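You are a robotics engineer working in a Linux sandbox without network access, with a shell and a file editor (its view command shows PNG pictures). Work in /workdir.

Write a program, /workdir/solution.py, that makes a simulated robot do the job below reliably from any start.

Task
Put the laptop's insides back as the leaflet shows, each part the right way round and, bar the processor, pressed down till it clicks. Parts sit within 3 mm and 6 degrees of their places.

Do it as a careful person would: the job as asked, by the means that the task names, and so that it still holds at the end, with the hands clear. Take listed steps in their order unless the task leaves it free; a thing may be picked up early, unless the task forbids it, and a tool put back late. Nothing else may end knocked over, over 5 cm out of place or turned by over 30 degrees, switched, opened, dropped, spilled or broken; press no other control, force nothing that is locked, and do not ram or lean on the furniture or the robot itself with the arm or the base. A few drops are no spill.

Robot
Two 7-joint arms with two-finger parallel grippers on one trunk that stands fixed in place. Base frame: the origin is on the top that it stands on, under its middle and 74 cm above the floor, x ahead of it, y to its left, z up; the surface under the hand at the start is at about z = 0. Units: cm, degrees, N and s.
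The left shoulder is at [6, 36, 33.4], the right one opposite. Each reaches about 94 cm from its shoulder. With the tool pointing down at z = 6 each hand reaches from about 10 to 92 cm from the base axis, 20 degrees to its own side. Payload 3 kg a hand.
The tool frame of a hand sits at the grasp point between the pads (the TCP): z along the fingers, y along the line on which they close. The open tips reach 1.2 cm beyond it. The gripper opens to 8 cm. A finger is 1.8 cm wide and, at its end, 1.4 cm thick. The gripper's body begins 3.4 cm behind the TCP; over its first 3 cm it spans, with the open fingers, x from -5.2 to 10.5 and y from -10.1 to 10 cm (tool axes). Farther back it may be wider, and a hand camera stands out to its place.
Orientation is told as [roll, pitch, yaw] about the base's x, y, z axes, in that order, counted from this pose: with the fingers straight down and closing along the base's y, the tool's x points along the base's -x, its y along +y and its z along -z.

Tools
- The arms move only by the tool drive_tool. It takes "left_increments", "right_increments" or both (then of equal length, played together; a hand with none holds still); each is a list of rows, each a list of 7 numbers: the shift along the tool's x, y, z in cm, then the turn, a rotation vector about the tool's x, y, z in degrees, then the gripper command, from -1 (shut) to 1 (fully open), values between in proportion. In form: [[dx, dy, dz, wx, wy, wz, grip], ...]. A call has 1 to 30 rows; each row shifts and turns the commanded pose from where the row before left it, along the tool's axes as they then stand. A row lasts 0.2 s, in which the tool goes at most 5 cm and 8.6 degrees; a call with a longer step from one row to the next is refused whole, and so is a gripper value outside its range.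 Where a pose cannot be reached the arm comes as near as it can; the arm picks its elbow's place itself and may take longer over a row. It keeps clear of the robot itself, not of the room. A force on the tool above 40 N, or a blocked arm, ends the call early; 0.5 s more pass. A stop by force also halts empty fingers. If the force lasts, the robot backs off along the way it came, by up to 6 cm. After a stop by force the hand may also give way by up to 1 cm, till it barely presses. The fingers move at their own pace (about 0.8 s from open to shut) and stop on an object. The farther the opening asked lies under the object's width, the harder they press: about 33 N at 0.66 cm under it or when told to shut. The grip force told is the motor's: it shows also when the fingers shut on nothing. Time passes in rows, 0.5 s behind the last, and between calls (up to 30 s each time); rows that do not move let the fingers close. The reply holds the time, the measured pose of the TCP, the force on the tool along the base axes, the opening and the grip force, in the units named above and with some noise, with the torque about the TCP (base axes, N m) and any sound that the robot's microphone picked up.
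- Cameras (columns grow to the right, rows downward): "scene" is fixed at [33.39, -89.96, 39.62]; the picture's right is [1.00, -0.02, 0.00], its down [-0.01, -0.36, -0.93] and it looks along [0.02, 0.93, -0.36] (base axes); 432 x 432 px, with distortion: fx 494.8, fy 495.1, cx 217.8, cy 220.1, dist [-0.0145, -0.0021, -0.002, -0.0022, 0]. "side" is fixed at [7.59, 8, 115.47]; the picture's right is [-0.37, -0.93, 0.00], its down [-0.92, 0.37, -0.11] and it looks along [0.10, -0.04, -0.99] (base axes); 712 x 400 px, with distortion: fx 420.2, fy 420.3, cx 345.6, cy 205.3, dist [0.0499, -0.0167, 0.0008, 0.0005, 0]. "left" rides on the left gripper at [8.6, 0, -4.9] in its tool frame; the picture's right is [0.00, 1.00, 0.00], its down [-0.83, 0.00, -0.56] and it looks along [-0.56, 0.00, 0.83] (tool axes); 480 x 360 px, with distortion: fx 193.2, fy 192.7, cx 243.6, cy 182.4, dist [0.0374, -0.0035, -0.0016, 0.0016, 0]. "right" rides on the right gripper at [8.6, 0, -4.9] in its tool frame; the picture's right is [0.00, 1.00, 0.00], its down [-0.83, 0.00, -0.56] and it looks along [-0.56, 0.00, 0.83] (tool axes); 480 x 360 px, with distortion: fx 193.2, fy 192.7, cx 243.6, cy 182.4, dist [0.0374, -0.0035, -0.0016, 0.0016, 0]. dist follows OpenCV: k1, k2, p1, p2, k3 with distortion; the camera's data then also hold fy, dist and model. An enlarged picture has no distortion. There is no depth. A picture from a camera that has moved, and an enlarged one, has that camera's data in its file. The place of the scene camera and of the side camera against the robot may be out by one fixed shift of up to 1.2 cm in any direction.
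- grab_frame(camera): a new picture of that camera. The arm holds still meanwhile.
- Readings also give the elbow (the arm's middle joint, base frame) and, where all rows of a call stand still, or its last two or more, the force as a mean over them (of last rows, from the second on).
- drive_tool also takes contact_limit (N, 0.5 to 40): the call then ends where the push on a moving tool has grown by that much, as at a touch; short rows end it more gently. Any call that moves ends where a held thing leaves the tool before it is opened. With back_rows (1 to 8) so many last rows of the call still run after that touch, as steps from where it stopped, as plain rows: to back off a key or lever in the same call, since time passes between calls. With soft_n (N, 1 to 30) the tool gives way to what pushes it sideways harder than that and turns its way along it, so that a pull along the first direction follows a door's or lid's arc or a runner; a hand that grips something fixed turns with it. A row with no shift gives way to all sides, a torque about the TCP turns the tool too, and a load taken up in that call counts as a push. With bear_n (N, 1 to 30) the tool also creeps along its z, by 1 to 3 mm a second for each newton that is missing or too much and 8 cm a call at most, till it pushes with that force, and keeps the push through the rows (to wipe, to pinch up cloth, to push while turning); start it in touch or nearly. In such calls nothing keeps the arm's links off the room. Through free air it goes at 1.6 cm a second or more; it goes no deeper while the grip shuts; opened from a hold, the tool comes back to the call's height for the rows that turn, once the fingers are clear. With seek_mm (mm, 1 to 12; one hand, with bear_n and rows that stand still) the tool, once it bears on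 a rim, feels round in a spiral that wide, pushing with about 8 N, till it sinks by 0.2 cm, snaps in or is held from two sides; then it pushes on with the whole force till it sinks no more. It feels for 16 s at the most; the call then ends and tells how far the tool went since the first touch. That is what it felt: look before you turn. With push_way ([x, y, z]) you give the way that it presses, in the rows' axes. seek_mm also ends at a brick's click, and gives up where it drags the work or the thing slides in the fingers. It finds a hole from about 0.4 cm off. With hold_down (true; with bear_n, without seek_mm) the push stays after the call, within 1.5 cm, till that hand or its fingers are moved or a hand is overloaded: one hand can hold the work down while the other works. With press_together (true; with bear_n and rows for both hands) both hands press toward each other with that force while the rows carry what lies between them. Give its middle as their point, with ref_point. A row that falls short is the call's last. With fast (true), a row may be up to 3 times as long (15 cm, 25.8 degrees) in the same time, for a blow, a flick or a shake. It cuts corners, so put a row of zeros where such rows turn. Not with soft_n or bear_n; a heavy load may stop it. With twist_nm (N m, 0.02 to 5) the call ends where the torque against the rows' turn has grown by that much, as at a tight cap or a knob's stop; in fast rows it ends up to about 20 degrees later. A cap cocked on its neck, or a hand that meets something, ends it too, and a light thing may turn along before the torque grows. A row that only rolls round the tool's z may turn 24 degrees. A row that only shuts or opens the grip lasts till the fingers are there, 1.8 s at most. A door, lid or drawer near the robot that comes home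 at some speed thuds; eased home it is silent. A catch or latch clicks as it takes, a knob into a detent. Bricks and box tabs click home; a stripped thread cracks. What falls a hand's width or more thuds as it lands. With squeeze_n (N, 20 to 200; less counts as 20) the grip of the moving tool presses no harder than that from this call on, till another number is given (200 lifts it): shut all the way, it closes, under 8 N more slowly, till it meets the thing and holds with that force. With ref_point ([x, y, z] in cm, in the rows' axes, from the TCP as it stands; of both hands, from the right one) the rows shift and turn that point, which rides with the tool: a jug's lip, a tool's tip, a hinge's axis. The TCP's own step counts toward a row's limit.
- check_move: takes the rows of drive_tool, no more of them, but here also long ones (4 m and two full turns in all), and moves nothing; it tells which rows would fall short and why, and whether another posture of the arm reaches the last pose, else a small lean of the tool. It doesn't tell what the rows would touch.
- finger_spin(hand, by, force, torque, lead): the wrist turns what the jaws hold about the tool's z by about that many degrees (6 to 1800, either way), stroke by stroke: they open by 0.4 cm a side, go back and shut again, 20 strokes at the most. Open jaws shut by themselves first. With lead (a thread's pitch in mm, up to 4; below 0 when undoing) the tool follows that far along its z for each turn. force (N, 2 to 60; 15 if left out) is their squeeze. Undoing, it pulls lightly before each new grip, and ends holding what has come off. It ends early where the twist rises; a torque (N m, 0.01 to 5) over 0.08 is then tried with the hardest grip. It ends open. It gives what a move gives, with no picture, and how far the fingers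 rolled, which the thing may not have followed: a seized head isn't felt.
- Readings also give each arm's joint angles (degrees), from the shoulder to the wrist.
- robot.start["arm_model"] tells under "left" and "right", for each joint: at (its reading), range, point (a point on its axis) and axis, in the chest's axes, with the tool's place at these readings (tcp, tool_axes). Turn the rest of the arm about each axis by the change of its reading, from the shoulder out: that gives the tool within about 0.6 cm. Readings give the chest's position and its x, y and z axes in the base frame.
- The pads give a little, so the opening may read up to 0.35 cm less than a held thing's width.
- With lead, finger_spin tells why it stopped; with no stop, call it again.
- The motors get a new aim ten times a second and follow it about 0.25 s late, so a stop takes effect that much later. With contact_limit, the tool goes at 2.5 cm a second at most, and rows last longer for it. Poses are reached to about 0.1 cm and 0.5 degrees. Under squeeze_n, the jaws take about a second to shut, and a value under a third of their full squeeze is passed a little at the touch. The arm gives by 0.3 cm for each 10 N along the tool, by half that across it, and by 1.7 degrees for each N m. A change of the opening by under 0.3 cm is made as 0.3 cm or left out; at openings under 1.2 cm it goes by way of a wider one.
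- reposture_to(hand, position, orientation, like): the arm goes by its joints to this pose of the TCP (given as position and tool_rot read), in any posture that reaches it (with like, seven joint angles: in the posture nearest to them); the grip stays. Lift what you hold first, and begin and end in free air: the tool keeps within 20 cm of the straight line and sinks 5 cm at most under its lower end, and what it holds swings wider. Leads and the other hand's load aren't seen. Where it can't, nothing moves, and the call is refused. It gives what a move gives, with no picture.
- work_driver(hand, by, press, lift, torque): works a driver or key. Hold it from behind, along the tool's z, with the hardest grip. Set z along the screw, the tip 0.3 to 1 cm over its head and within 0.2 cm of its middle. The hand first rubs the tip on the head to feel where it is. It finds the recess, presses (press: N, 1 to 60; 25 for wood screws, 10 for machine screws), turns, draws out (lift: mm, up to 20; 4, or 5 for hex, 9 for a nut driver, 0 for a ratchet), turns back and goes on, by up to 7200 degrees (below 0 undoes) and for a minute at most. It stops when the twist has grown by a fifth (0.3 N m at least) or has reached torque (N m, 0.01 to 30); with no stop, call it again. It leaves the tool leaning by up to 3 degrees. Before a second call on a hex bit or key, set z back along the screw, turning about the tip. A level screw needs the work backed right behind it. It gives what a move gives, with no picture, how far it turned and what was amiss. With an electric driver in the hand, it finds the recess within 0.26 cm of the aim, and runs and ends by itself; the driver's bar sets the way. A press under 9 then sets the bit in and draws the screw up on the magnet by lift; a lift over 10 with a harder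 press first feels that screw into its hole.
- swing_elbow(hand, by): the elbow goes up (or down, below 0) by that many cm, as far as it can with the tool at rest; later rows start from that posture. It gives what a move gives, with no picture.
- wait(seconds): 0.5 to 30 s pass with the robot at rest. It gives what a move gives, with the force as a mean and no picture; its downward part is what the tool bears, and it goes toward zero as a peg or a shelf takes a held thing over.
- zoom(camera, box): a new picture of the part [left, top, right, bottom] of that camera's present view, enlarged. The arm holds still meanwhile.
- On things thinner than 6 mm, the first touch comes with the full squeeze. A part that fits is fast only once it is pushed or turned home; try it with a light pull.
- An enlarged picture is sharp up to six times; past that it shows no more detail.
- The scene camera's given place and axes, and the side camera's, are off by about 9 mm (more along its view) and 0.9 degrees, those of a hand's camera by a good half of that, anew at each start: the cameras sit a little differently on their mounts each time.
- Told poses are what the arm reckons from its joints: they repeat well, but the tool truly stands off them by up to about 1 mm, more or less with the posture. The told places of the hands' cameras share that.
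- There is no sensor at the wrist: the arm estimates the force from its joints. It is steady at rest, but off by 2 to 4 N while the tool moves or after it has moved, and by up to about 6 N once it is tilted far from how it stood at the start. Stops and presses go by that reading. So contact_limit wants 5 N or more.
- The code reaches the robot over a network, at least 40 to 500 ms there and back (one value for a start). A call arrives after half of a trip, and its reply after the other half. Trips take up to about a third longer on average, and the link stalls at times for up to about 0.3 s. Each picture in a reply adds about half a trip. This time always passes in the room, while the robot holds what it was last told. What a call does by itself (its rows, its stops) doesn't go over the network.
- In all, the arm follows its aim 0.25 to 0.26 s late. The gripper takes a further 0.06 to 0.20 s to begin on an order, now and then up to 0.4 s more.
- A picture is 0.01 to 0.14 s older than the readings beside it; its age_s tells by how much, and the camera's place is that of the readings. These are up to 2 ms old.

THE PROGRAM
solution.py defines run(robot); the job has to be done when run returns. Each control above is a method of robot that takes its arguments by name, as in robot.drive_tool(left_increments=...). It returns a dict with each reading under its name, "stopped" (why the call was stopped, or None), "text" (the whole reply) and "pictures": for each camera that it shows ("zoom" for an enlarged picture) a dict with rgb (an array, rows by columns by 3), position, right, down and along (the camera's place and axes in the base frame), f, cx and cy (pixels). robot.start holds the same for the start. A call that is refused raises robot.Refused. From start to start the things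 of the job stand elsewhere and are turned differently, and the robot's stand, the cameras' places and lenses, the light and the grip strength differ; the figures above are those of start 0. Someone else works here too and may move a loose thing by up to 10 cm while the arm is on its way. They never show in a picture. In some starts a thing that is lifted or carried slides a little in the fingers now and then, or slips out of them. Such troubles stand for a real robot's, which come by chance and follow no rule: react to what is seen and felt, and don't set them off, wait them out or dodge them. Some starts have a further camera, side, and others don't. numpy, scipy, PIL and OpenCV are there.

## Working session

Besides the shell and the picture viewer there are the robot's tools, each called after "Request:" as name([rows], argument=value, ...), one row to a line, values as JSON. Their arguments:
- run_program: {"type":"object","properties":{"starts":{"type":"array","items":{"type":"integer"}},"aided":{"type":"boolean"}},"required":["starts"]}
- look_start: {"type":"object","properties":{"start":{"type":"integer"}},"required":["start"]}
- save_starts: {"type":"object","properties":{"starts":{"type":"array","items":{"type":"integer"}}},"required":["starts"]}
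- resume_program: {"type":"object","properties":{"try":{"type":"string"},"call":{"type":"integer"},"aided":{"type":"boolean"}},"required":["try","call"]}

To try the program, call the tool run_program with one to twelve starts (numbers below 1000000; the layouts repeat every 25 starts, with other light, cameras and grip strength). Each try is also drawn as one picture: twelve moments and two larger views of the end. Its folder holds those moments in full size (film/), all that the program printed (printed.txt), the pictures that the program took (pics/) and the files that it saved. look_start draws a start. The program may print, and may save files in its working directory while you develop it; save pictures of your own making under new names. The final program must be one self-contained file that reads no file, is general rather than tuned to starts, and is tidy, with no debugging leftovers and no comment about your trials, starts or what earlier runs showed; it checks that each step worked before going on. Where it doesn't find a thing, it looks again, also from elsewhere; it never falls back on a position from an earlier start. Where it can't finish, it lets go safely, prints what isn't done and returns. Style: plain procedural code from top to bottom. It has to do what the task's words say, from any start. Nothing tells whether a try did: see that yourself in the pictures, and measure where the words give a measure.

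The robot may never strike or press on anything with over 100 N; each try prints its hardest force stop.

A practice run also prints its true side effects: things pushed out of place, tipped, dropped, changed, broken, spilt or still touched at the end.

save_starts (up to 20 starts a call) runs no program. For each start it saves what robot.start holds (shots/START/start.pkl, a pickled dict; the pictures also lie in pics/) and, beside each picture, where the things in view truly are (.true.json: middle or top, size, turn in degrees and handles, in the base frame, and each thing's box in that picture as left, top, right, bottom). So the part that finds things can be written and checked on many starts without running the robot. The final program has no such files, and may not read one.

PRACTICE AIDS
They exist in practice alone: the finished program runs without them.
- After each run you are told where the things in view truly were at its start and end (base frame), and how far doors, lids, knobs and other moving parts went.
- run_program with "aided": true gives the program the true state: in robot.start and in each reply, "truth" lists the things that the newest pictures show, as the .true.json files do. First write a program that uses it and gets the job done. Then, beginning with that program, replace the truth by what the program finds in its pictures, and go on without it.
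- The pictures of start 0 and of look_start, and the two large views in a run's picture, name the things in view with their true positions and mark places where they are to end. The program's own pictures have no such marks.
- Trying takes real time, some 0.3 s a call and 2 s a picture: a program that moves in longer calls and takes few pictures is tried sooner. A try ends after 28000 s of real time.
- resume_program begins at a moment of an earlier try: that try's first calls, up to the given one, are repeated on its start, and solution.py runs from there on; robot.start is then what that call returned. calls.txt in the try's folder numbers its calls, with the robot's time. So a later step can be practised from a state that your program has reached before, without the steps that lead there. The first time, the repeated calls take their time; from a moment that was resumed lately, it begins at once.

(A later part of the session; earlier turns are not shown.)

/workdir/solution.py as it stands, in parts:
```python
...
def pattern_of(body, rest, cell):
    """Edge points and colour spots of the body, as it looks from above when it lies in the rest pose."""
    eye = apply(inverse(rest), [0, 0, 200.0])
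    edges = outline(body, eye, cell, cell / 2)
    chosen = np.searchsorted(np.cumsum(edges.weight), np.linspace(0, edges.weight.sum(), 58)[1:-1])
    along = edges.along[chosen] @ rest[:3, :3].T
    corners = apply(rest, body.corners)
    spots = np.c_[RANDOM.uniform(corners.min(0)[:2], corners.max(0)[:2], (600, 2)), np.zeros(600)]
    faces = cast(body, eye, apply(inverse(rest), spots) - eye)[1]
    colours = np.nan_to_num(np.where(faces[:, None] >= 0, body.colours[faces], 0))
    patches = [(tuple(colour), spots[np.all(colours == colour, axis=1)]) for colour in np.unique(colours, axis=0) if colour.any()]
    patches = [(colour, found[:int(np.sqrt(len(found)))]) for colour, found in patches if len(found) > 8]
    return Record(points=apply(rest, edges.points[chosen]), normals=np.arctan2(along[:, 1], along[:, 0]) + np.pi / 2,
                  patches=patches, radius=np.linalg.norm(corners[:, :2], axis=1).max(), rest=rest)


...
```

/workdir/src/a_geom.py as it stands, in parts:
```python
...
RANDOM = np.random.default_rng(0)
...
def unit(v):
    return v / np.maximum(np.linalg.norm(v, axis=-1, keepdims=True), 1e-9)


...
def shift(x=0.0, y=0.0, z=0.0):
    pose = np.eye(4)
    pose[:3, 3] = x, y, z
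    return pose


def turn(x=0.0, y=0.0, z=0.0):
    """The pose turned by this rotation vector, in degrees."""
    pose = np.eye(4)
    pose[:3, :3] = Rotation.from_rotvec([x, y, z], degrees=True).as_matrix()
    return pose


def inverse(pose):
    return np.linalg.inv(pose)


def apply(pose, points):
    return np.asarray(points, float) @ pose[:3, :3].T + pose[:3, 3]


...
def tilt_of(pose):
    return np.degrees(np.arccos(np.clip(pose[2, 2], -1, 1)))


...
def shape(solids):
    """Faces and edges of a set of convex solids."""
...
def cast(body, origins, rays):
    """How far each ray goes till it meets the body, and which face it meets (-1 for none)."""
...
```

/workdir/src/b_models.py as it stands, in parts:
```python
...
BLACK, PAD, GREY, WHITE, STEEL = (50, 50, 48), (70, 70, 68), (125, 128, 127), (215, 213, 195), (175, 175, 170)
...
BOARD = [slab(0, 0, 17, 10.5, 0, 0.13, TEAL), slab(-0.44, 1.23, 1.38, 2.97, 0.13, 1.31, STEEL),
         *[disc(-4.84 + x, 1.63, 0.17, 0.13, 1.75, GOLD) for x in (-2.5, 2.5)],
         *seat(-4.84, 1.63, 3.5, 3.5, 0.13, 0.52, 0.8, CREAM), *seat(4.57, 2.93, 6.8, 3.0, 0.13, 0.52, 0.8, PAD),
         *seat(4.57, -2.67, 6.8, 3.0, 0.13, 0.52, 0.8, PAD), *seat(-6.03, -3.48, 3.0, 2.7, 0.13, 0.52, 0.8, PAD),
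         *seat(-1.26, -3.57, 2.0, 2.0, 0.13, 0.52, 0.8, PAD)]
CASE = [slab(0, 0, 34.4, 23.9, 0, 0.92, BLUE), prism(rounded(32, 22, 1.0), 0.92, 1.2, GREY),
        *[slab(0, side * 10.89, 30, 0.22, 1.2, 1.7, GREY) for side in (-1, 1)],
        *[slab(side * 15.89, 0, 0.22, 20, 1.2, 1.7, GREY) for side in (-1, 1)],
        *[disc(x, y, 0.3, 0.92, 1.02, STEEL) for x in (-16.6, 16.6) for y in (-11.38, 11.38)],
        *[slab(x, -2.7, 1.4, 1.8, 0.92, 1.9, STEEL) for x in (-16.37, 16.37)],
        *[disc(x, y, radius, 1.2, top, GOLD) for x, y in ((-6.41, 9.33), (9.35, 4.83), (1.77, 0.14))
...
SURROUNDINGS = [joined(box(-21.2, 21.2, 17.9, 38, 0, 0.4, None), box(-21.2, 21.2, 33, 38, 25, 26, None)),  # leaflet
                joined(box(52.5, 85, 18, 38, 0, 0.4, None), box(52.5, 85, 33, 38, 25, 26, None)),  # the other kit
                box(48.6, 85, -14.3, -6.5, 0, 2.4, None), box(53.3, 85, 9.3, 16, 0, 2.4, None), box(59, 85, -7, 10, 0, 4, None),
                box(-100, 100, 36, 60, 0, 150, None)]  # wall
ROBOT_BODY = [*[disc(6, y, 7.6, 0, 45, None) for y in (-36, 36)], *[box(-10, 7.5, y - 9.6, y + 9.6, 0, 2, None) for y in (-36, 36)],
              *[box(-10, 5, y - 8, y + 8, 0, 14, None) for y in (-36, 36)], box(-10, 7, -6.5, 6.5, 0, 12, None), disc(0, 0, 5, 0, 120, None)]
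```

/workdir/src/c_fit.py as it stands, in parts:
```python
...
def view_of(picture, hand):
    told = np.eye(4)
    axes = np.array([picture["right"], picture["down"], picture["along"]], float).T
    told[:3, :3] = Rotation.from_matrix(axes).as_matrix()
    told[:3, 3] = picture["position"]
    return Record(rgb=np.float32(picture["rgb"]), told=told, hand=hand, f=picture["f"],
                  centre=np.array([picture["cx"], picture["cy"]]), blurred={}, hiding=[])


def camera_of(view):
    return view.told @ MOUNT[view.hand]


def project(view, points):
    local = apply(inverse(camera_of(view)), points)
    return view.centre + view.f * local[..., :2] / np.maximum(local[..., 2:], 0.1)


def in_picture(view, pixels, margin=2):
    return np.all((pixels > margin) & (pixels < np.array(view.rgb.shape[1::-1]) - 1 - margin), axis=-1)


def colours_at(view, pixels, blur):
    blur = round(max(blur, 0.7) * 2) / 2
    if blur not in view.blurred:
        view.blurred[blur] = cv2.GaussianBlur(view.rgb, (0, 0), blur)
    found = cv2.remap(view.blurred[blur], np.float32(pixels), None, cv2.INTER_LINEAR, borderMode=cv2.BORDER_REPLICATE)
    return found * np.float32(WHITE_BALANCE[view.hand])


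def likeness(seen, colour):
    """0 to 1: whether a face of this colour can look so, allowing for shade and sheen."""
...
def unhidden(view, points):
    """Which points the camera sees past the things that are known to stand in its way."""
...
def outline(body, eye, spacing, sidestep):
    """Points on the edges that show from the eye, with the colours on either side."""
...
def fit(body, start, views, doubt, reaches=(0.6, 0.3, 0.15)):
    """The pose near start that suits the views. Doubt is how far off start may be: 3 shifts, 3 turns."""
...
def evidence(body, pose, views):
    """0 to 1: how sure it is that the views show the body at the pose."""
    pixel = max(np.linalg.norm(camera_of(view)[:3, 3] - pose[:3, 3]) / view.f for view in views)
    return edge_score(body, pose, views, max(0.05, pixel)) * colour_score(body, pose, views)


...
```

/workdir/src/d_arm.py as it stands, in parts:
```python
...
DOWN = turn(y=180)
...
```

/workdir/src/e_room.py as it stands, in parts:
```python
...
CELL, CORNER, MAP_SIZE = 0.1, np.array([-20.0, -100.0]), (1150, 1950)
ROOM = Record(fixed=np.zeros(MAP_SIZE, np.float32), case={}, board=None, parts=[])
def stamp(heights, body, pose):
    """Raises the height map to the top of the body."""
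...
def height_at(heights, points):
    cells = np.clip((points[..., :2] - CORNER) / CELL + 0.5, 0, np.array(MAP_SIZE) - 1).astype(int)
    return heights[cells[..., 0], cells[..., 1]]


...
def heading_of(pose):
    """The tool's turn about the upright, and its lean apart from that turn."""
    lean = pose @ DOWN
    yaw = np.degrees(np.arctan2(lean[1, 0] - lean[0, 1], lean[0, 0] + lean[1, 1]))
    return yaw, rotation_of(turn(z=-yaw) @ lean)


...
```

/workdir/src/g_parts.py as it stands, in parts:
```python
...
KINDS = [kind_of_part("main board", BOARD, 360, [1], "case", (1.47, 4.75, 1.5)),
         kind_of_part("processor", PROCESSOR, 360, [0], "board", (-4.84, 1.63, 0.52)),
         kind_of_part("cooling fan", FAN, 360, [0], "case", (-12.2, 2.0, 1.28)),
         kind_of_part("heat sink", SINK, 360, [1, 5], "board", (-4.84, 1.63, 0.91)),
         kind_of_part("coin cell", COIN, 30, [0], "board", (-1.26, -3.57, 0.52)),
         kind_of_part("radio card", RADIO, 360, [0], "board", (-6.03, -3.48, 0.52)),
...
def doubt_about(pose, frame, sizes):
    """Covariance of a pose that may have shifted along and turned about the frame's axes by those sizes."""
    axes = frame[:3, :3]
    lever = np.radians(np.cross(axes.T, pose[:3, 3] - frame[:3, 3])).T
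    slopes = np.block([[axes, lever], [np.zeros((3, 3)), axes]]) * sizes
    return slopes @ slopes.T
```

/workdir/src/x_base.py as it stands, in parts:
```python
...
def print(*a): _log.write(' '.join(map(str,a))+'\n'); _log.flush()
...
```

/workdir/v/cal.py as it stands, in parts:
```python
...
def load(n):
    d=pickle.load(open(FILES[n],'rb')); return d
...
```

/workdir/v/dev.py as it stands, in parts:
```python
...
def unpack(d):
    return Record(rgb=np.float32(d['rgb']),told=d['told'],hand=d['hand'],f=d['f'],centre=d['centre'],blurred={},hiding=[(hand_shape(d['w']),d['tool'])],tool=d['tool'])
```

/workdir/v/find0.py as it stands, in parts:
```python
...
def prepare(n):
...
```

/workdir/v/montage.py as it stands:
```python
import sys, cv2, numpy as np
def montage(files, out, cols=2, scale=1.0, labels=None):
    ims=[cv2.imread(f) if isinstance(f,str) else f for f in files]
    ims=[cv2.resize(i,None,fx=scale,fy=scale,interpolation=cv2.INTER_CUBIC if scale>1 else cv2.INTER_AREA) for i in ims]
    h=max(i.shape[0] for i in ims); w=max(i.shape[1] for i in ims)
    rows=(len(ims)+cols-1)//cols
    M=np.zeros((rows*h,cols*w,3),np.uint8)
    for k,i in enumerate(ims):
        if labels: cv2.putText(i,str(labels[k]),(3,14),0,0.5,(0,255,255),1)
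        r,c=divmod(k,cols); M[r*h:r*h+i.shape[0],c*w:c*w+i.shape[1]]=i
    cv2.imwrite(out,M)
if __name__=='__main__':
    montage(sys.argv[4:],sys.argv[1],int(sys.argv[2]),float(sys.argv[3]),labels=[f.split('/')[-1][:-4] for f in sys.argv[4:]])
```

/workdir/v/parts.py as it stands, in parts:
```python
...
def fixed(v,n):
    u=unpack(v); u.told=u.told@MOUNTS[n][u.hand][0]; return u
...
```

```bash
cd /workdir; cat > src/f_find.py <<'E'
# ---------------------------------------------------------------- searching pictures for shapes

LEVEL, MARGIN = 1.0, 60


def from_above(view, cell):
    """The part of the table that the view shows, laid flat."""
    if cell not in view.flattened:
        x, y = np.mgrid[-2:70:cell, -78:66:cell]
        points = np.stack([x, y, np.full_like(x, LEVEL)], -1)
        rows, columns = np.nonzero(in_picture(view, project(view, points)))
        points = points[rows.min():rows.max() + 1, columns.min():columns.max() + 1]
        pixel = np.linalg.norm(points.mean((0, 1)) - camera_of(view)[:3, 3]) / view.f
        coarse = points[::3, ::3]
        seen = unhidden(view, coarse.reshape(-1, 3)).reshape(coarse.shape[:2])
        seen = seen.repeat(3, 0).repeat(3, 1)[:points.shape[0], :points.shape[1]]
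        view.flattened[cell] = Record(rgb=colours_at(view, project(view, points), 0.4 * cell / pixel), seen=seen, cell=cell,
                                      origin=points[0, 0], layers={})
    return view.flattened[cell]


def layer(flat, key):
    """How well each spot shows a colour, or an edge in one of eight directions."""
    if key not in flat.layers:
        if isinstance(key, tuple):
            response = cv2.dilate(np.float32(likeness(flat.rgb, np.float32(key))), np.ones((2, 2)))
        else:
            level = np.log(flat.rgb + 25)
            slope = np.sum((cv2.Sobel(level, -1, 0, 1) + 1j * cv2.Sobel(level, -1, 1, 0)) ** 2, axis=-1) / 16
            slope /= np.abs(slope) + 0.1 ** 2
            response = np.maximum(np.real(slope * np.exp(-1j * key * np.pi / 4)), 0) ** 3 / (np.abs(slope) ** 2 + 1e-6)
            response = cv2.dilate(np.float32(response), np.ones((3, 3)))
            response = response - 0.5 * cv2.blur(response, (11, 11))
        flat.layers[key] = np.pad(np.float32(np.where(flat.seen, response, 0.25)), MARGIN, constant_values=0.25)
    return flat.layers[key]


def pattern_of(body, rest, cell):
    """Edge points and colour spots of the body, as it looks from above when it lies in the rest pose."""
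    eye = apply(inverse(rest), [0, 0, 200.0])
    edges = outline(body, eye, cell, cell / 2)
    chosen = np.searchsorted(np.cumsum(edges.weight), np.linspace(0, edges.weight.sum(), 50)[1:-1])
    along = edges.along[chosen] @ rest[:3, :3].T
    rays = RANDOM.uniform(body.low, body.high, (800, 3)) - eye
    depth, faces = cast(body, eye, rays)
    colours = np.nan_to_num(np.where(faces[:, None] >= 0, body.colours[faces], 0))
    spots = apply(rest, eye + rays * np.minimum(depth, 2)[:, None])
    patches = [(tuple(colour), spots[np.all(colours == colour, axis=1)]) for colour in np.unique(colours, axis=0) if colour.any()]
    patches = [(colour, found[:int(np.sqrt(len(found)) * 0.8)]) for colour, found in patches if len(found) > 12]
    points = apply(rest, edges.points[chosen])
    return Record(points=points, normals=np.arctan2(along[:, 1], along[:, 0]) + np.pi / 2, patches=patches, rest=rest,
                  radius=np.linalg.norm(points[:, :2], axis=1).max(), height=points[:, 2].mean(), cell=cell)


def likely_poses(view, pattern, period, count):
    """The best places and turns for the pattern in the view, with their scores."""
    flat = from_above(view, pattern.cell)
    rows, columns = flat.seen.shape
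    sight = flat.origin + flat.cell * np.r_[np.argwhere(flat.seen | ~flat.seen.any()).mean(0), 0] - camera_of(view)[:3, 3]

    def mean_response(keys, points):
        cells = np.round((points - np.outer(points[:, 2] - pattern.height, sight / sight[2])) / flat.cell).astype(int) + MARGIN
        total = np.zeros((rows, columns), np.float32)
        for key, (i, j, _) in zip(keys, cells.tolist()):
            total += layer(flat, key)[i:i + rows, j:j + columns]
        return np.maximum(total, 0) / len(cells)

    best, best_yaw = np.zeros((rows, columns), np.float32), np.zeros((rows, columns))
    for yaw in np.linspace(0, period, int(period / min(15, np.degrees(2.4 * flat.cell / pattern.radius))) + 1, endpoint=False):
        directions = np.round((pattern.normals + np.radians(yaw)) * 8 / np.pi).astype(int) % 8
        score = mean_response(directions.tolist(), apply(turn(z=yaw), pattern.points))
        for colour, spots in pattern.patches:
            score *= mean_response([colour] * len(spots), apply(turn(z=yaw), spots)) ** (2 / len(pattern.patches))
        best_yaw[score > best] = yaw
        best = np.maximum(best, score)
    peaks = np.argwhere(flat.seen & (best == cv2.dilate(best, np.ones((9, 9)))))
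    peaks = peaks[np.argsort(-best[tuple(peaks.T)])[:count]]
    return [(float(best[i, j]), shift(*(flat.origin + [flat.cell * i, flat.cell * j, -pattern.height]))
             @ turn(z=best_yaw[i, j]) @ pattern.rest) for i, j in peaks]


def settled(kind, pose, view):
    """The pose slid along the line of sight till the part rests on what is known to be below it."""
    sight = pose[:3, 3] - camera_of(view)[:3, 3]
    for _ in range(2):
        points = apply(pose, kind.points)
        ground = np.minimum(height_at(ROOM.fixed, points), 1.7)
        pose = shift(*sight / sight[2] * (np.percentile(ground, 70) - points[:, 2].min())) @ pose
    return pose


def sighting_doubt(kind, pose, view):
    """Covariance of a pose that is known from one view alone."""
    sight = unit(pose[:3, 3] - camera_of(view)[:3, 3])
    lean = min(40 / kind.size, 10)
    doubt = doubt_about(pose, shift(*apply(pose, kind.middle)), np.array([0.2, 0.2, 0.1, lean, lean, 5]))
    doubt[:3, :3] += 0.35 ** 2 * np.outer(sight, sight)
    return doubt


def sightings(kind, views, rests, count):
    """The poses in which the views most likely show a part of this kind, the surest first."""
    proposals = []
    for rest in rests:
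        pattern = pattern_of(kind.body, rest @ shift(*-kind.middle), 0.2 if kind.size < 7 else 0.35)
        period = kind.period if tilt_of(rest) < 1 else 360
        proposals += [(score, pose, view) for view in views for score, pose in likely_poses(view, pattern, period, 4)]
    found = []
    for score, pose, view in sorted(proposals, key=lambda proposal: -proposal[0])[:count]:
        pose = settled(kind, pose, view)
        doubt = sighting_doubt(kind, pose, view)
        pose = fit(kind.body, pose, [view], doubt, (0.7, 0.4, 0.25))
        found.append(Record(kind=kind, pose=pose, doubt=doubt, score=evidence(kind.body, pose, [view]), first=score))
    return sorted(found, key=lambda sighting: -sighting.score)
E
sed -i 's/blurred={}, hiding=\[\])/blurred={}, flattened={}, hiding=[])/' src/c_fit.py; sed -i 's/blurred={},hiding/blurred={},flattened={},hiding/' v/dev.py
cat > v/find1.py <<'E'
exec(open('/workdir/v/find0.py').read().split("if __name__")[0])
TR=pickle.load(open('/workdir/v/trueposes.pkl','rb'))
TALL=shape(SURROUNDINGS); BODY=shape(ROBOT_BODY)
def survey_views(n):
    d,F=prepare(n); vs=[fixed(v,n) for v in d['survey']]
    for v in vs: v.hiding+=[(TALL,F),(BODY,np.eye(4))]
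    return d,F,vs
if __name__=='__main__':
  for n in map(int,sys.argv[1:]):
    d,F,vs=survey_views(n); t0=time.time(); out=[]
    for k in KINDS:
        S=sightings(k,vs,[np.eye(4)],14); T=[t for t in d['truth'] if t['name']==k.name]
        def near(s,t): return np.linalg.norm((apply(s.pose,k.middle)-t['centre'])[:2])<1.2 and abs((heading_of(s.pose@DOWN)[0]-t['yaw']+k.period/2)%k.period-k.period/2)<20
        line='%-13s'%k.name
        for t in T:
            m=[s for s in S if near(s,t)]
            line+=' true %.2f/%.2f'%(m[0].score,max(s.first for s in m)) if m else ' MISS%s t%d '%(t['centre'],t['tilt'])
        f=[s for s in S if not any(np.linalg.norm((apply(s.pose,k.middle)-t['centre'])[:2])<1.2 for t in T)]
        if f: line+='  false %.2f/%.2f %s'%(f[0].score,max(s.first for s in f),f[0].pose[:2,3].round())
        out.append((k.name,line,S))
        print(n,line)
    print('time %.0f'%(time.time()-t0))
E
export OMP_NUM_THREADS=1 OPENBLAS_NUM_THREADS=1; (python3 v/find1.py 6 0 > /tmp/o1 &  python3 v/find1.py 14 10 > /tmp/o2; wait); cat /tmp/o1 /tmp/o2
```

```text
6 main board    true 0.61/0.32  false 0.10/0.21 [ 40. -28.]
6 processor     true 0.70/0.62  false 0.20/0.44 [ 25. -42.]
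6 cooling fan   true 0.61/0.62  false 0.14/0.24 [21. 17.]
6 heat sink     true 0.68/0.51  false 0.19/0.38 [41. 45.]
6 coin cell     true 0.80/0.75  false 0.53/0.69 [24. 16.]
6 radio card    true 0.65/0.58  false 0.22/0.36 [ 34. -32.]
6 memory stick  true 0.69/0.60 true 0.42/0.47  false 0.41/0.40 [ 25. -38.]
6 lid hinge     true 0.74/0.59 MISS[8.9, -51.3, 0.6] t0   false 0.61/0.65 [48. 15.]
6 port board    true 0.52/0.50  false 0.18/0.28 [ 38. -40.]
6 power jack    true 0.41/0.56  false 0.25/0.40 [22. 15.]
6 flat battery  true 0.79/0.44  false 0.29/0.39 [ 30. -12.]
6 hard drive    true 0.77/0.52  false 0.29/0.40 [ 30. -17.]
6 speaker       true 0.56/0.49 true 0.20/0.22  false 0.15/0.30 [46. 23.]
time 14
0 main board    true 0.57/0.16  false 0.08/0.21 [ 30. -10.]
0 processor     true 0.63/0.63  false 0.22/0.39 [ 24. -29.]
0 cooling fan   true 0.72/0.63  false 0.12/0.21 [ 46. -29.]
0 heat sink     true 0.53/0.55  false 0.13/0.36 [30. 46.]
0 coin cell     true 0.63/0.76  false 0.46/0.72 [25. 43.]
0 radio card    true 0.60/0.57  false 0.16/0.38 [34. 21.]
0 memory stick  true 0.65/0.53 true 0.63/0.56  false 0.45/0.36 [ 25. -29.]
0 lid hinge     true 0.83/0.63 MISS[39.0, -44.3, 0.6] t0   false 0.56/0.62 [ 39. -22.]
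0 port board    true 0.57/0.47  false 0.15/0.31 [ 38. -20.]
0 power jack    true 0.46/0.58  false 0.19/0.46 [22. 42.]
0 flat battery  true 0.80/0.54  false 0.23/0.42 [30. -1.]
0 hard drive    true 0.39/0.39  false 0.25/0.39 [ 46. -30.]
0 speaker       true 0.57/0.49 true 0.49/0.58  false 0.13/0.29 [ 46. -10.]
time 13
14 main board    true 0.56/0.41  false 0.14/0.23 [ 30. -25.]
14 processor     true 0.76/0.52  false 0.17/0.40 [ 25. -42.]
14 cooling fan   true 0.61/0.54  false 0.18/0.27 [ 52. -47.]
14 heat sink     MISS[32.8, 15.0, 1.3] t4   false 0.21/0.37 [48. 45.]
14 coin cell     true 0.77/0.77  false 0.50/0.70 [17. 16.]
14 radio card    true 0.65/0.56  false 0.23/0.31 [ 34. -33.]
14 memory stick  true 0.65/0.60 true 0.64/0.58  false 0.39/0.33 [ 25. -49.]
14 lid hinge     true 0.67/0.57 true 0.53/0.56  false 0.58/0.62 [50. 20.]
14 port board    true 0.61/0.60  false 0.15/0.32 [ 39. -38.]
14 power jack    true 0.48/0.64  false 0.24/0.46 [15. 15.]
14 flat battery  MISS[51.4, -46.4, 1.1] t5   false 0.25/0.39 [ 30. -21.]
14 hard drive    true 0.45/0.58  false 0.32/0.43 [12.  3.]
14 speaker       true 0.44/0.40 true 0.59/0.54  false 0.19/0.28 [26. -2.]
time 16
10 main board    true 0.56/0.44  false 0.10/0.19 [39. -8.]
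10 processor     true 0.74/0.56  false 0.24/0.37 [ 25. -30.]
10 cooling fan   true 0.72/0.59  false 0.17/0.23 [ 53. -29.]
10 heat sink     true 0.71/0.50  false 0.13/0.38 [35. 28.]
10 coin cell     true 0.80/0.77  false 0.50/0.71 [16. 19.]
10 radio card    true 0.74/0.50  false 0.14/0.36 [34. 21.]
10 memory stick  true 0.77/0.59 true 0.77/0.61  false 0.56/0.39 [ 25. -32.]
10 lid hinge     MISS[3.0, -12.5, 0.6] t0  true 0.85/0.63  false 0.61/0.65 [ 41. -23.]
10 port board    true 0.68/0.59  false 0.13/0.29 [ 25. -32.]
10 power jack    MISS[31.3, 22.4, 0.9] t75   false 0.25/0.43 [64. 64.]
10 flat battery  true 0.73/0.51  false 0.28/0.42 [30.  9.]
10 hard drive    true 0.72/0.49  false 0.29/0.41 [43. -9.]
10 speaker       true 0.60/0.49 true 0.64/0.61  false 0.19/0.32 [56. 41.]
time 15
```

```bash
cd /workdir; python3 - <<'E'
s=open('src/f_find.py').read()
a=s.index('def sightings(')
s=s[:a]+'''def sightings(kind, views, rests, taken):
    """The places where the views may show a part of this kind, the surest first. Taken marks what is known already."""
    proposals = []
    for rest in rests:
        pattern = pattern_of(kind.body, rest @ shift(*-kind.middle), 0.2 if kind.size < 7 else 0.35)
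        period = kind.period if tilt_of(rest) < 1 else 360
        proposals += [(score, settled(kind, pose, view), view) for view in views
                      for score, pose in likely_poses(view, pattern, period, 6)]
    proposals = [(score * (0.5 if height_at(taken, apply(pose, kind.middle)) else 1), pose, view) for score, pose, view in proposals]
    found = []
    for score, pose, view in sorted(proposals, key=lambda proposal: -proposal[0])[:10 + 4 * len(rests) * len(kind.seats)]:
        doubt = sighting_doubt(kind, pose, view)
        pose = fit(kind.body, pose, [view], doubt, (0.7, 0.4, 0.25))
        place = apply(pose, kind.middle)
        found.append(Record(pose=pose, place=place, doubt=doubt, first=score,
                            score=evidence(kind.body, pose, [view]) * (0.5 if height_at(taken, place) else 1)))
    distinct = []
    for sighting in sorted(found, key=lambda sighting: -sighting.score):
        if all(np.linalg.norm((sighting.place - other.place)[:2]) > 0.6 + kind.size / 4 for other in distinct):
            distinct.append(sighting)
    return distinct
'''
open('src/f_find.py','w').write(s)
E
cat > v/find1.py <<'E'
exec(open('/workdir/v/find0.py').read().split("if __name__")[0])
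TR=pickle.load(open('/workdir/v/trueposes.pkl','rb'))
TALL=shape(SURROUNDINGS); BODY=shape(ROBOT_BODY)
def survey_views(n):
    d,F=prepare(n); vs=[fixed(v,n) for v in d['survey']]
    for v in vs: v.hiding+=[(TALL,F),(BODY,np.eye(4))]
    return d,F,vs
ORDER=sorted(KINDS,key=lambda k:(k.name in('lid hinge','coin cell','power jack'),-k.size))
if __name__=='__main__':
  for n in map(int,sys.argv[1:]):
    d,F,vs=survey_views(n); t0=time.time(); out=[]
    taken=np.zeros(MAP_SIZE,'f4'); stamp(taken,shape([s for s in CASE if s[1]==STEEL]),F)
    for k in ORDER:
        S=sightings(k,vs,[np.eye(4)],cv2.dilate(taken,np.ones((5,5)))); T=[t for t in d['truth'] if t['name']==k.name]; T2=[t for t,_ in d['close'] if t['name']==k.name]
        def near(s,t): return np.linalg.norm((s.place-t['centre'])[:2])<1.2 and abs((heading_of(s.pose@DOWN)[0]-t['yaw']+k.period/2)%k.period-k.period/2)<20
        line='%-13s'%k.name; bad=False
        for i,s in enumerate(S[:len(k.seats)+1]):
            ok=any(near(s,t) for t in T+T2)
            line+=' %s%.2f/%.2f'%('T' if ok else 'F',s.score,s.first)+('' if ok else str(s.place[:2].round()))
            if i<len(k.seats):
                bad|=not ok or s.score<0.35
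                stamp(taken,shape(BOARD[1:2]) if k.name=='main board' else k.body,s.pose)
        if bad: print(n,line,[(t['centre'],t['yaw'],t['tilt']) for t in T+[u for u in T2 if u['centre'] not in [t['centre'] for t in T]]])
    print('time %.0f'%(time.time()-t0))
E
export OMP_NUM_THREADS=1 OPENBLAS_NUM_THREADS=1; (python3 v/find1.py 6 0 1 2 3 5 > /tmp/o1 &  python3 v/find1.py 14 10 12 21 22 23 > /tmp/o2; wait); cat /tmp/o1 /tmp/o2
```

```text
6 speaker       T0.58/0.37 F0.13/0.30[45. 24.] F0.12/0.25[41. 20.] [([37.3, -39.2, 1.0], -86.0, 20), ([38.9, -42.7, 1.4], -90.0, 0)]
time 14
0 main board    F0.10/0.16[43. -5.] F0.08/0.17[34. 16.] [([55.4, 33.0, 1.4], -177.0, 3)]
time 12
1 processor     F0.11/0.19[ 25. -27.] F0.08/0.28[39. 51.] [([37.9, -2.5, 1.1], 0.0, 0)]
1 power jack    F0.22/0.26[ 54. -33.] F0.18/0.26[ 52. -33.] [([46.7, 17.4, 0.9], 85.0, 73)]
time 13
2 main board    F0.57/0.21[47. 18.] F0.11/0.16[ 30. -25.] []
2 heat sink     F0.14/0.21[ 22. -34.] F0.10/0.30[ 23. -42.] []
2 speaker       T0.53/0.55 T0.31/0.22 F0.14/0.19[26. -9.] [([40.7, -46.5, 0.8], -100.0, 0), ([38.9, -37.5, 1.4], -90.0, 0)]
2 processor     T0.21/0.28 F0.11/0.19[ 25. -52.] [([42.4, -31.4, 1.0], 97.0, 1)]
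time 9
3 main board    F0.09/0.15[ 40. -28.] F0.07/0.14[ 30. -29.] []
3 processor     F0.12/0.17[ 25. -50.] F0.11/0.19[ 24. -48.] [([41.5, -10.5, 1.1], 5.0, 0)]
3 power jack    F0.18/0.26[ 52. -43.] F0.18/0.25[ 20. -23.] []
time 10
5 heat sink     F0.20/0.37[64. 54.] F0.20/0.29[25. 54.] [([20.0, 5.2, 1.4], -73.0, 90)]
5 processor     F0.07/0.17[ 25. -32.] F0.07/0.18[ 25. -29.] [([34.4, -19.4, 1.1], 171.0, 0)]
time 13
14 flat battery  F0.24/0.42[ 30. -12.] F0.20/0.32[30. -6.] [([51.4, -46.4, 1.1], -144.0, 5)]
14 heat sink     F0.21/0.35[52. 45.] F0.19/0.33[24. 45.] [([32.8, 15.0, 1.3], 62.0, 4)]
14 lid hinge     T0.67/0.57 F0.59/0.53[ 30. -29.] F0.55/0.59[42. 47.] [([36.2, -64.0, 0.6], 36.0, 0), ([29.2, -37.1, 1.1], 83.0, 33)]
time 14
10 lid hinge     T0.85/0.63 F0.51/0.52[30. -9.] T0.46/0.53 [([3.0, -12.5, 0.6], 122.0, 0), ([28.8, -14.7, 1.2], 81.0, 16)]
10 power jack    F0.26/0.27[64. 63.] F0.19/0.25[29. 64.] [([31.3, 22.4, 0.9], 82.0, 75)]
time 13
time 14
21 hard drive    T0.35/0.42 F0.28/0.36[30.  2.] [([19.3, 18.6, 0.8], -173.0, 6)]
21 power jack    F0.23/0.25[46. 53.] F0.23/0.24[34. 53.] [([29.0, 26.8, 1.2], 117.0, 29)]
time 13
22 heat sink     F0.20/0.34[52. 45.] F0.16/0.33[57. 44.] [([13.0, 18.9, 0.9], 138.0, 7)]
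22 lid hinge     F0.53/0.50[ 30. -29.] F0.52/0.51[29. -3.] F0.48/0.53[46. -3.] [([55.7, -41.1, 0.6], 119.0, 0), ([28.6, -40.8, 0.8], 111.0, 107)]
time 12
23 main board    F0.10/0.13[43. -9.] F0.06/0.13[48.  8.] [([53.3, 16.0, 1.5], -126.0, 4)]
time 13
```

```bash
cd /workdir; cat > /tmp/t4.py <<'E'
exec(open('/workdir/v/find1.py').read().split("if __name__")[0])
ims=[]
for n,c in [(14,(51.4,-46.4,1)),(14,(32.8,15,1)),(14,(29.2,-37.1,1)),(22,(13,18.9,1)),(22,(55.7,-41.1,1)),(23,(53.3,16,1)),(0,(55.4,33,1)),(21,(29,26.8,1)),(6,(37.3,-39.2,1)),(21,(19.3,18.6,1)),(22,(28.6,-40.8,1)),(10,(31.3,22.4,1))]:
    d,F,vs=survey_views(n); c=np.array(c)
    v=min(vs,key=lambda v:np.linalg.norm(project(v,c)-[240,150]))
    im=np.uint8(v.rgb[:,:,::-1]).copy(); u=project(v,c).astype(int); cv2.circle(im,tuple(map(int,u)),40,(0,0,255),1)
    im=cv2.resize(im,(400,300)); cv2.putText(im,str(n),(5,20),0,.7,(0,255,255),2); ims.append(im)
cv2.imwrite('/tmp/a.png',np.vstack([np.hstack(ims[i:i+4]) for i in range(0,len(ims),4)]))
E
export OMP_NUM_THREADS=1; python3 /tmp/t4.py
```

```text
Traceback (most recent call last):
  File "/tmp/t4.py", line 1, in <module>
    exec(open('/workdir/v/find1.py').read().split("if __name__")[0])
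    ~~~~^^^^^^^^^^^^^^^^^^^^^^^^^^^^^^^^^^^^^^^^^^^^^^^^^^^^^^^^^^^^
  File "<string>", line 1
    exec(open('/workdir/v/find0.py').read().split("
                                                  ^
SyntaxError: unterminated string literal (detected at line 1)
```

```bash
cd /workdir; cat >> v/dev.py <<'E'
def lib(name): exec(open('/workdir/v/'+name).read().split('\nif __na'+'me__')[0],globals())
E
sed -i '1s/.*/exec(open("\/workdir\/v\/dev.py").read()); lib("find0.py")/' v/find1.py; sed -i '1s/.*/exec(open("\/workdir\/v\/dev.py").read()); lib("find1.py")/' /tmp/t4.py; export OMP_NUM_THREADS=1; python3 /tmp/t4.py
```

```text
(no output)
```

View /tmp/a.png

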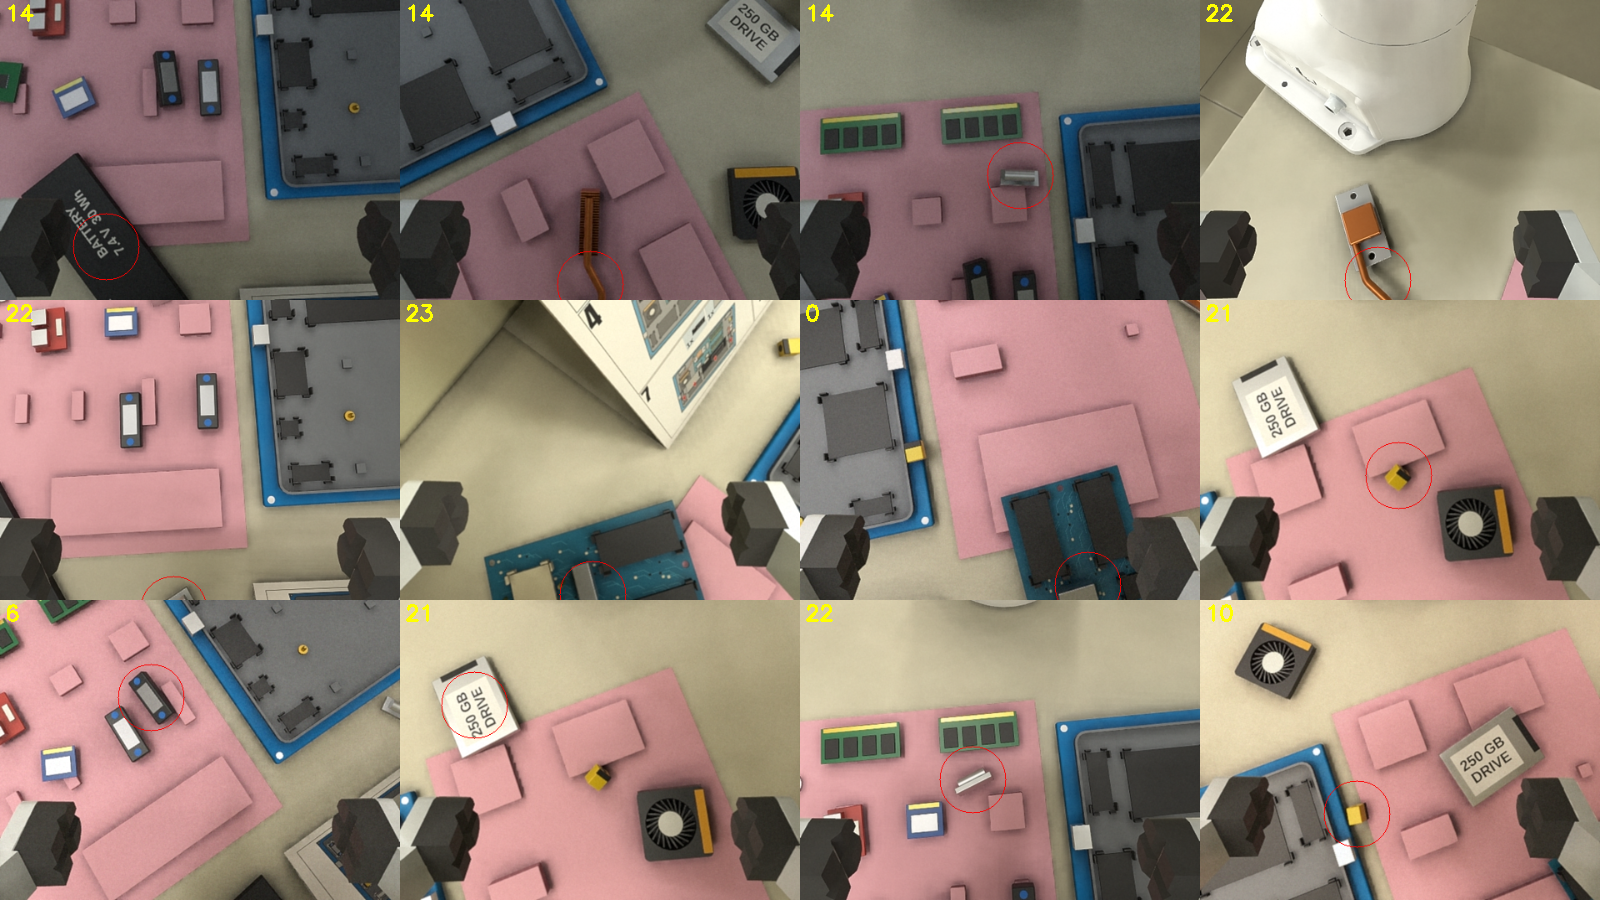

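```bash
cd /workdir; for f in runs/027_start6/log.txt runs/027_start10/log.txt; do grep -E '^[a-z]|in hand|relook|lifted|width' $f | sed -e 's/\[ */[/g' -e 's/  */ /g' | awk '/^[a-z]/{printf "\n%s %s:",$1,$2} /relook/{printf " re %s",$NF} /in hand/{printf " | %s", substr($0,10)} /width/{printf " w %s/%.2f",$2,$3} /lifted/{printf " l %s",$3}'; done; echo; grep -E "CHECK|STRETCH|TROUBLE" runs/027_start10/log.txt | cut -c1-420 | head -12
```

```text
right [36.42:
left [36.42:
main board: re 0.52 w 2.97/2.97 l 2.97 | [0. 0.02 -0.04] [0.02 -0.02 0.15] score 0.51 | [-0.1 0.01 0.02] [0.02 -0.02 -0.09] score 0.40
processor 126.8:
cooling fan: re 0.49 w 5.52/5.60 l 5.52 | [0.01 0.06 -0.09] [-0.15 1.14 0.14] score 0.44 | [-0.03 -0.06 0.01] [0.01 0.29 0.04] score 0.39
heat sink: re 0.52 w 2.55/2.55 l 2.55 | [-0.06 -0.02 -0.05] [-0.09 -0.14 0.48] score 0.43 | [-0.06 0.02 -0.03] [-0.06 -0.13 -0.14] score 0.41
coin cell: re 0.64 w 1.82/2.00 l in | [-0.06 0. -0.03] [0. 0.21 0. ] score 0.00 | [0.01 0. 0. ] [0. -0.01 0. ] score 0.00
radio card: re 0.62 w 2.88/3.00 l 2.88 | [0.01 -0.05 0.06] [0.25 -0.2 -0.18] score 0.47 | [-0.01 0.02 -0.06] [0.15 -0.17 0.04] score 0.43
memory stick: re 0.74 w 2.91/3.00 l 2.91 | [-0.04 0.02 -0.01] [0.15 0.19 -0.18] score 0.62 | [0.02 -0.07 -0.04] [0.07 0.16 0.08] score 0.55
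memory stick: re 0.61 w 2.88/3.00 l 2.88 | [-0.06 -0.01 0.01] [-0.19 0.33 0.32] score 0.40 | [-0.03 0.04 -0.03] [-0.07 -0.38 -0.02] score 0.41
lid hinge: re 0.67 w 0.81/0.90 l 0.81 | [-0.06 0.04 -0.03] [0.03 -0.47 0.24] score 0.57 | [0.03 -0.02 0.02] [0.03 0.22 0.03] score 0.61
lid hinge: re 0.78 w 0.81/0.90 l 0.81 | [-0.03 0.03 -0.03] [-0.07 -1.22 -0.06] score 0.80 | [-0.03 -0.01 -0.01] [0.09 -0.41 -0.03] score 0.80
port board: re 0.61 w 3.89/4.00 l 3.89 | [0.07 0.03 0.04] [0.1 -0.33 -0.07] score 0.55 | [-0.02 -0.02 -0. ] [-0.04 -0.1 0.05] score 0.43
power jack: re 0.74 w 1.32/1.40 l 1.32 | [-0.17 0. -0.01] [-0. 2.12 0. ] score 0.61 | [0.06 0.02 0.05] [-0.02 0.67 0.03] score 0.60
flat battery: re 0.74 w 5.38/5.40 l 5.38 | [-0.01 0.01 -0.04] [0.03 0.13 0.1 ] score 0.67 | [0.05 -0.01 0.02] [-0.03 -0.13 -0.06] score 0.70
hard drive: re 0.65 w 5.29/5.40 l 5.29 | [-0.16 0.05 0.1 ] [0.05 -0.26 -0.36] score 0.68 | [0.01 -0.01 -0.03] [0.02 -0.03 0.02] score 0.68
speaker 789.6: re 0.65 w 4.68/4.74 l 4.68 | [0.01 -0.01 0. ] [-0.06 -0.08 0.03] score 0.55 | [0.02 0. -0.01] [-0.09 -0.18 0.06] score 0.57
speaker 838.8: re 0.68 w 4.7/4.74 l 4.7 | [-0.02 0.03 -0. ] [-0.16 -1.03 0.07] score 0.55 | [-0.06 -0.03 -0.03] [-0.11 1.2 0.13] score 0.77
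right [36.46:
left [36.42:
main board: re 0.47 w 2.96/2.97 l 2.96 | [0.02 -0.01 -0.04] [0.04 -0.12 0.05] score 0.45 | [0.06 0.03 0.02] [-0.05 0.51 0.2 ] score 0.35
processor 99.1: re 0.72 w 3.36/3.50 l 3.36 | [0.01 0.03 -0.01] [0.04 0.1 -0.1 ] score 0.71 | [-0.11 -0.01 -0.1 ] [0.15 -0.22 -0.12] score 0.69
cooling fan: re 0.51 w 5.52/5.60 l 5.52 | [0.06 -0. -0.04] [0.12 -1.23 0.17] score 0.44 | [0.07 0. 0.06] [-0.11 0.16 0.04] score 0.42
heat sink: re 0.57 w 2.52/2.55 l 2.52 | [0.06 -0.02 -0.02] [-0.07 -0.37 -0.13] score 0.52 | [0.01 0.03 -0.03] [-0.05 2.54 -0.3 ] score 0.53
coin cell:
radio card: re 0.58 w 2.56/2.70 l 2.56 | [-0.12 0.02 -0.08] [0.16 0.61 -0.13] score 0.39 | [0.01 -0.04 0.04] [0.01 1.21 -0.12] score 0.40
memory stick: re 0.53 w 2.88/3.00 l 2.88 | [-0.05 0.05 0.09] [-0.14 -0.24 0.54] score 0.36 | [-0.03 0.06 -0.01] [-0.04 -0.78 0.25] score 0.41
memory stick:
lid hinge: re 0.64
lid hinge: re 0.70 w 2.28/2.40 l 2.28 | [-0.02 0. -0.02] [-0.1 -0.02 0.08] score 0.65
   CHECK left [35.97 62.04 35.87] [ 24.67 -30.13   1.95] [-49.7, -28.1, 7.8, 142.7, 4.1, 65.0, -4.6] [ 73.63  49.93   0.72  91.26  -1.29  39.02 -15.  ] 26 left hand would fall short: row 25 (row 25: the arm would meet the robot's body; short by 1.2 cm and 2.0 degrees; no clear posture reaches the last pose from here; it does with the tool turned by [0.0, 15.0, 0.0] degrees about the base axes)
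   CHECK left [35.97 62.04 35.87] [ 24.67 -30.13   1.95] [-49.7, -28.1, 7.8, 142.7, 4.1, 65.0, -4.6] [ 73.63  49.93   0.72  91.26  -1.29  39.02 -15.  ] 26 left hand would fall short: row 25 (row 25: the arm would meet the robot's body; short by 1.2 cm and 2.0 degrees; no clear posture reaches the last pose from here; it does with the tool turned by [0.0, 15.0, 0.0] degrees about the base axes)
   CHECK left [35.97 62.04 35.87] [ 24.67 -30.13   1.95] [-49.7, -28.1, 7.8, 142.7, 4.1, 65.0, -4.6] [ 73.63  49.93   0.72  91.26  -1.29  39.02 -15.  ] 28 left hand would fall short: row 27 (row 27: the arm would meet the robot's body; short by 0.7 cm and 0.0 degrees; no clear posture reaches the last pose from here; it does with the tool turned by [0.0, 15.0, 0.0] degrees about the base axes)
   CHECK left [35.97 62.04 35.87] [ 24.67 -30.13   1.95] [-49.7, -28.1, 7.8, 142.7, 4.1, 65.0, -4.6] [ 73.63  49.93   0.72  91.26  -1.29  39.02 -15.  ] 30 left hand would fall short: row 29, 30 (row 29: the arm would meet the robot's body; short by 5.8 cm and 0.0 degrees; no clear posture reaches the last pose from here; it does with the tool turned by [0.0, 15.0, 0.0] degrees about the base axes)
   STRETCH
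   CHECK left [41.97 25.98 24.01] [ 24.67 -30.13   1.95] [14.0, -22.9, 1.7, 157.3, 0.9, 45.4, 15.0] [ 73.63  49.93   0.72  91.26  -1.29  39.02 -15.  ] 17 left hand would fall short: row 16 (row 16: the arm would meet the robot's body; short by 1.3 cm and 2.0 degrees; no clear posture reaches the last pose from here; it does with the tool turned by [0.0, 15.0, 0.0] degrees about the base axes)
   CHECK left [41.97 25.98 24.01] [ 24.67 -30.13   1.95] [14.0, -22.9, 1.7, 157.3, 0.9, 45.4, 15.0] [ 73.63  49.93   0.72  91.26  -1.29  39.02 -15.  ] 17 left hand would fall short: row 16 (row 16: the arm would meet the robot's body; short by 1.3 cm and 2.0 degrees; no clear posture reaches the last pose from here; it does with the tool turned by [0.0, 15.0, 0.0] degrees about the base axes)
   CHECK left [41.97 25.98 24.01] [ 24.67 -30.13   1.95] [14.0, -22.9, 1.7, 157.3, 0.9, 45.4, 15.0] [ 73.63  49.93   0.72  91.26  -1.29  39.02 -15.  ] 19 left hand would fall short: row 18 (row 18: the arm would meet the robot's body; short by 0.9 cm and 0.0 degrees; no clear posture reaches the last pose from here; it does with the tool turned by [0.0, 15.0, 0.0] degrees about the base axes)
   CHECK left [41.97 25.98 24.01] [ 24.67 -30.13   1.95] [14.0, -22.9, 1.7, 157.3, 0.9, 45.4, 15.0] [ 73.63  49.93   0.72  91.26  -1.29  39.02 -15.  ] 22 left hand would fall short: row 21, 22 (row 21: the arm would meet the robot's body; short by 6.3 cm and 0.0 degrees; no clear posture reaches the last pose from here; it does with the tool turned by [0.0, 15.0, 0.0] degrees about the base axes)
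TROUBLE the left hand has no way to [ 25. -30.   5.]
TROUBLE the left hand did not get to [  3. -12.   2.]: it fell short
   CHECK right [29.62 -7.9   7.49] [ 28.81 -14.98   2.43] [157.3, -40.0, -113.5, 139.7, -39.0, 62.4, 35.3] [ 26.3   22.72  -0.48 170.5  -32.24 -26.05  65.  ] 8 right hand would fall short: row 6 (row 6: the arm would meet the robot's body; short by 0.5 cm and 4.0 degrees; another posture of the arm reaches the last pose)
```

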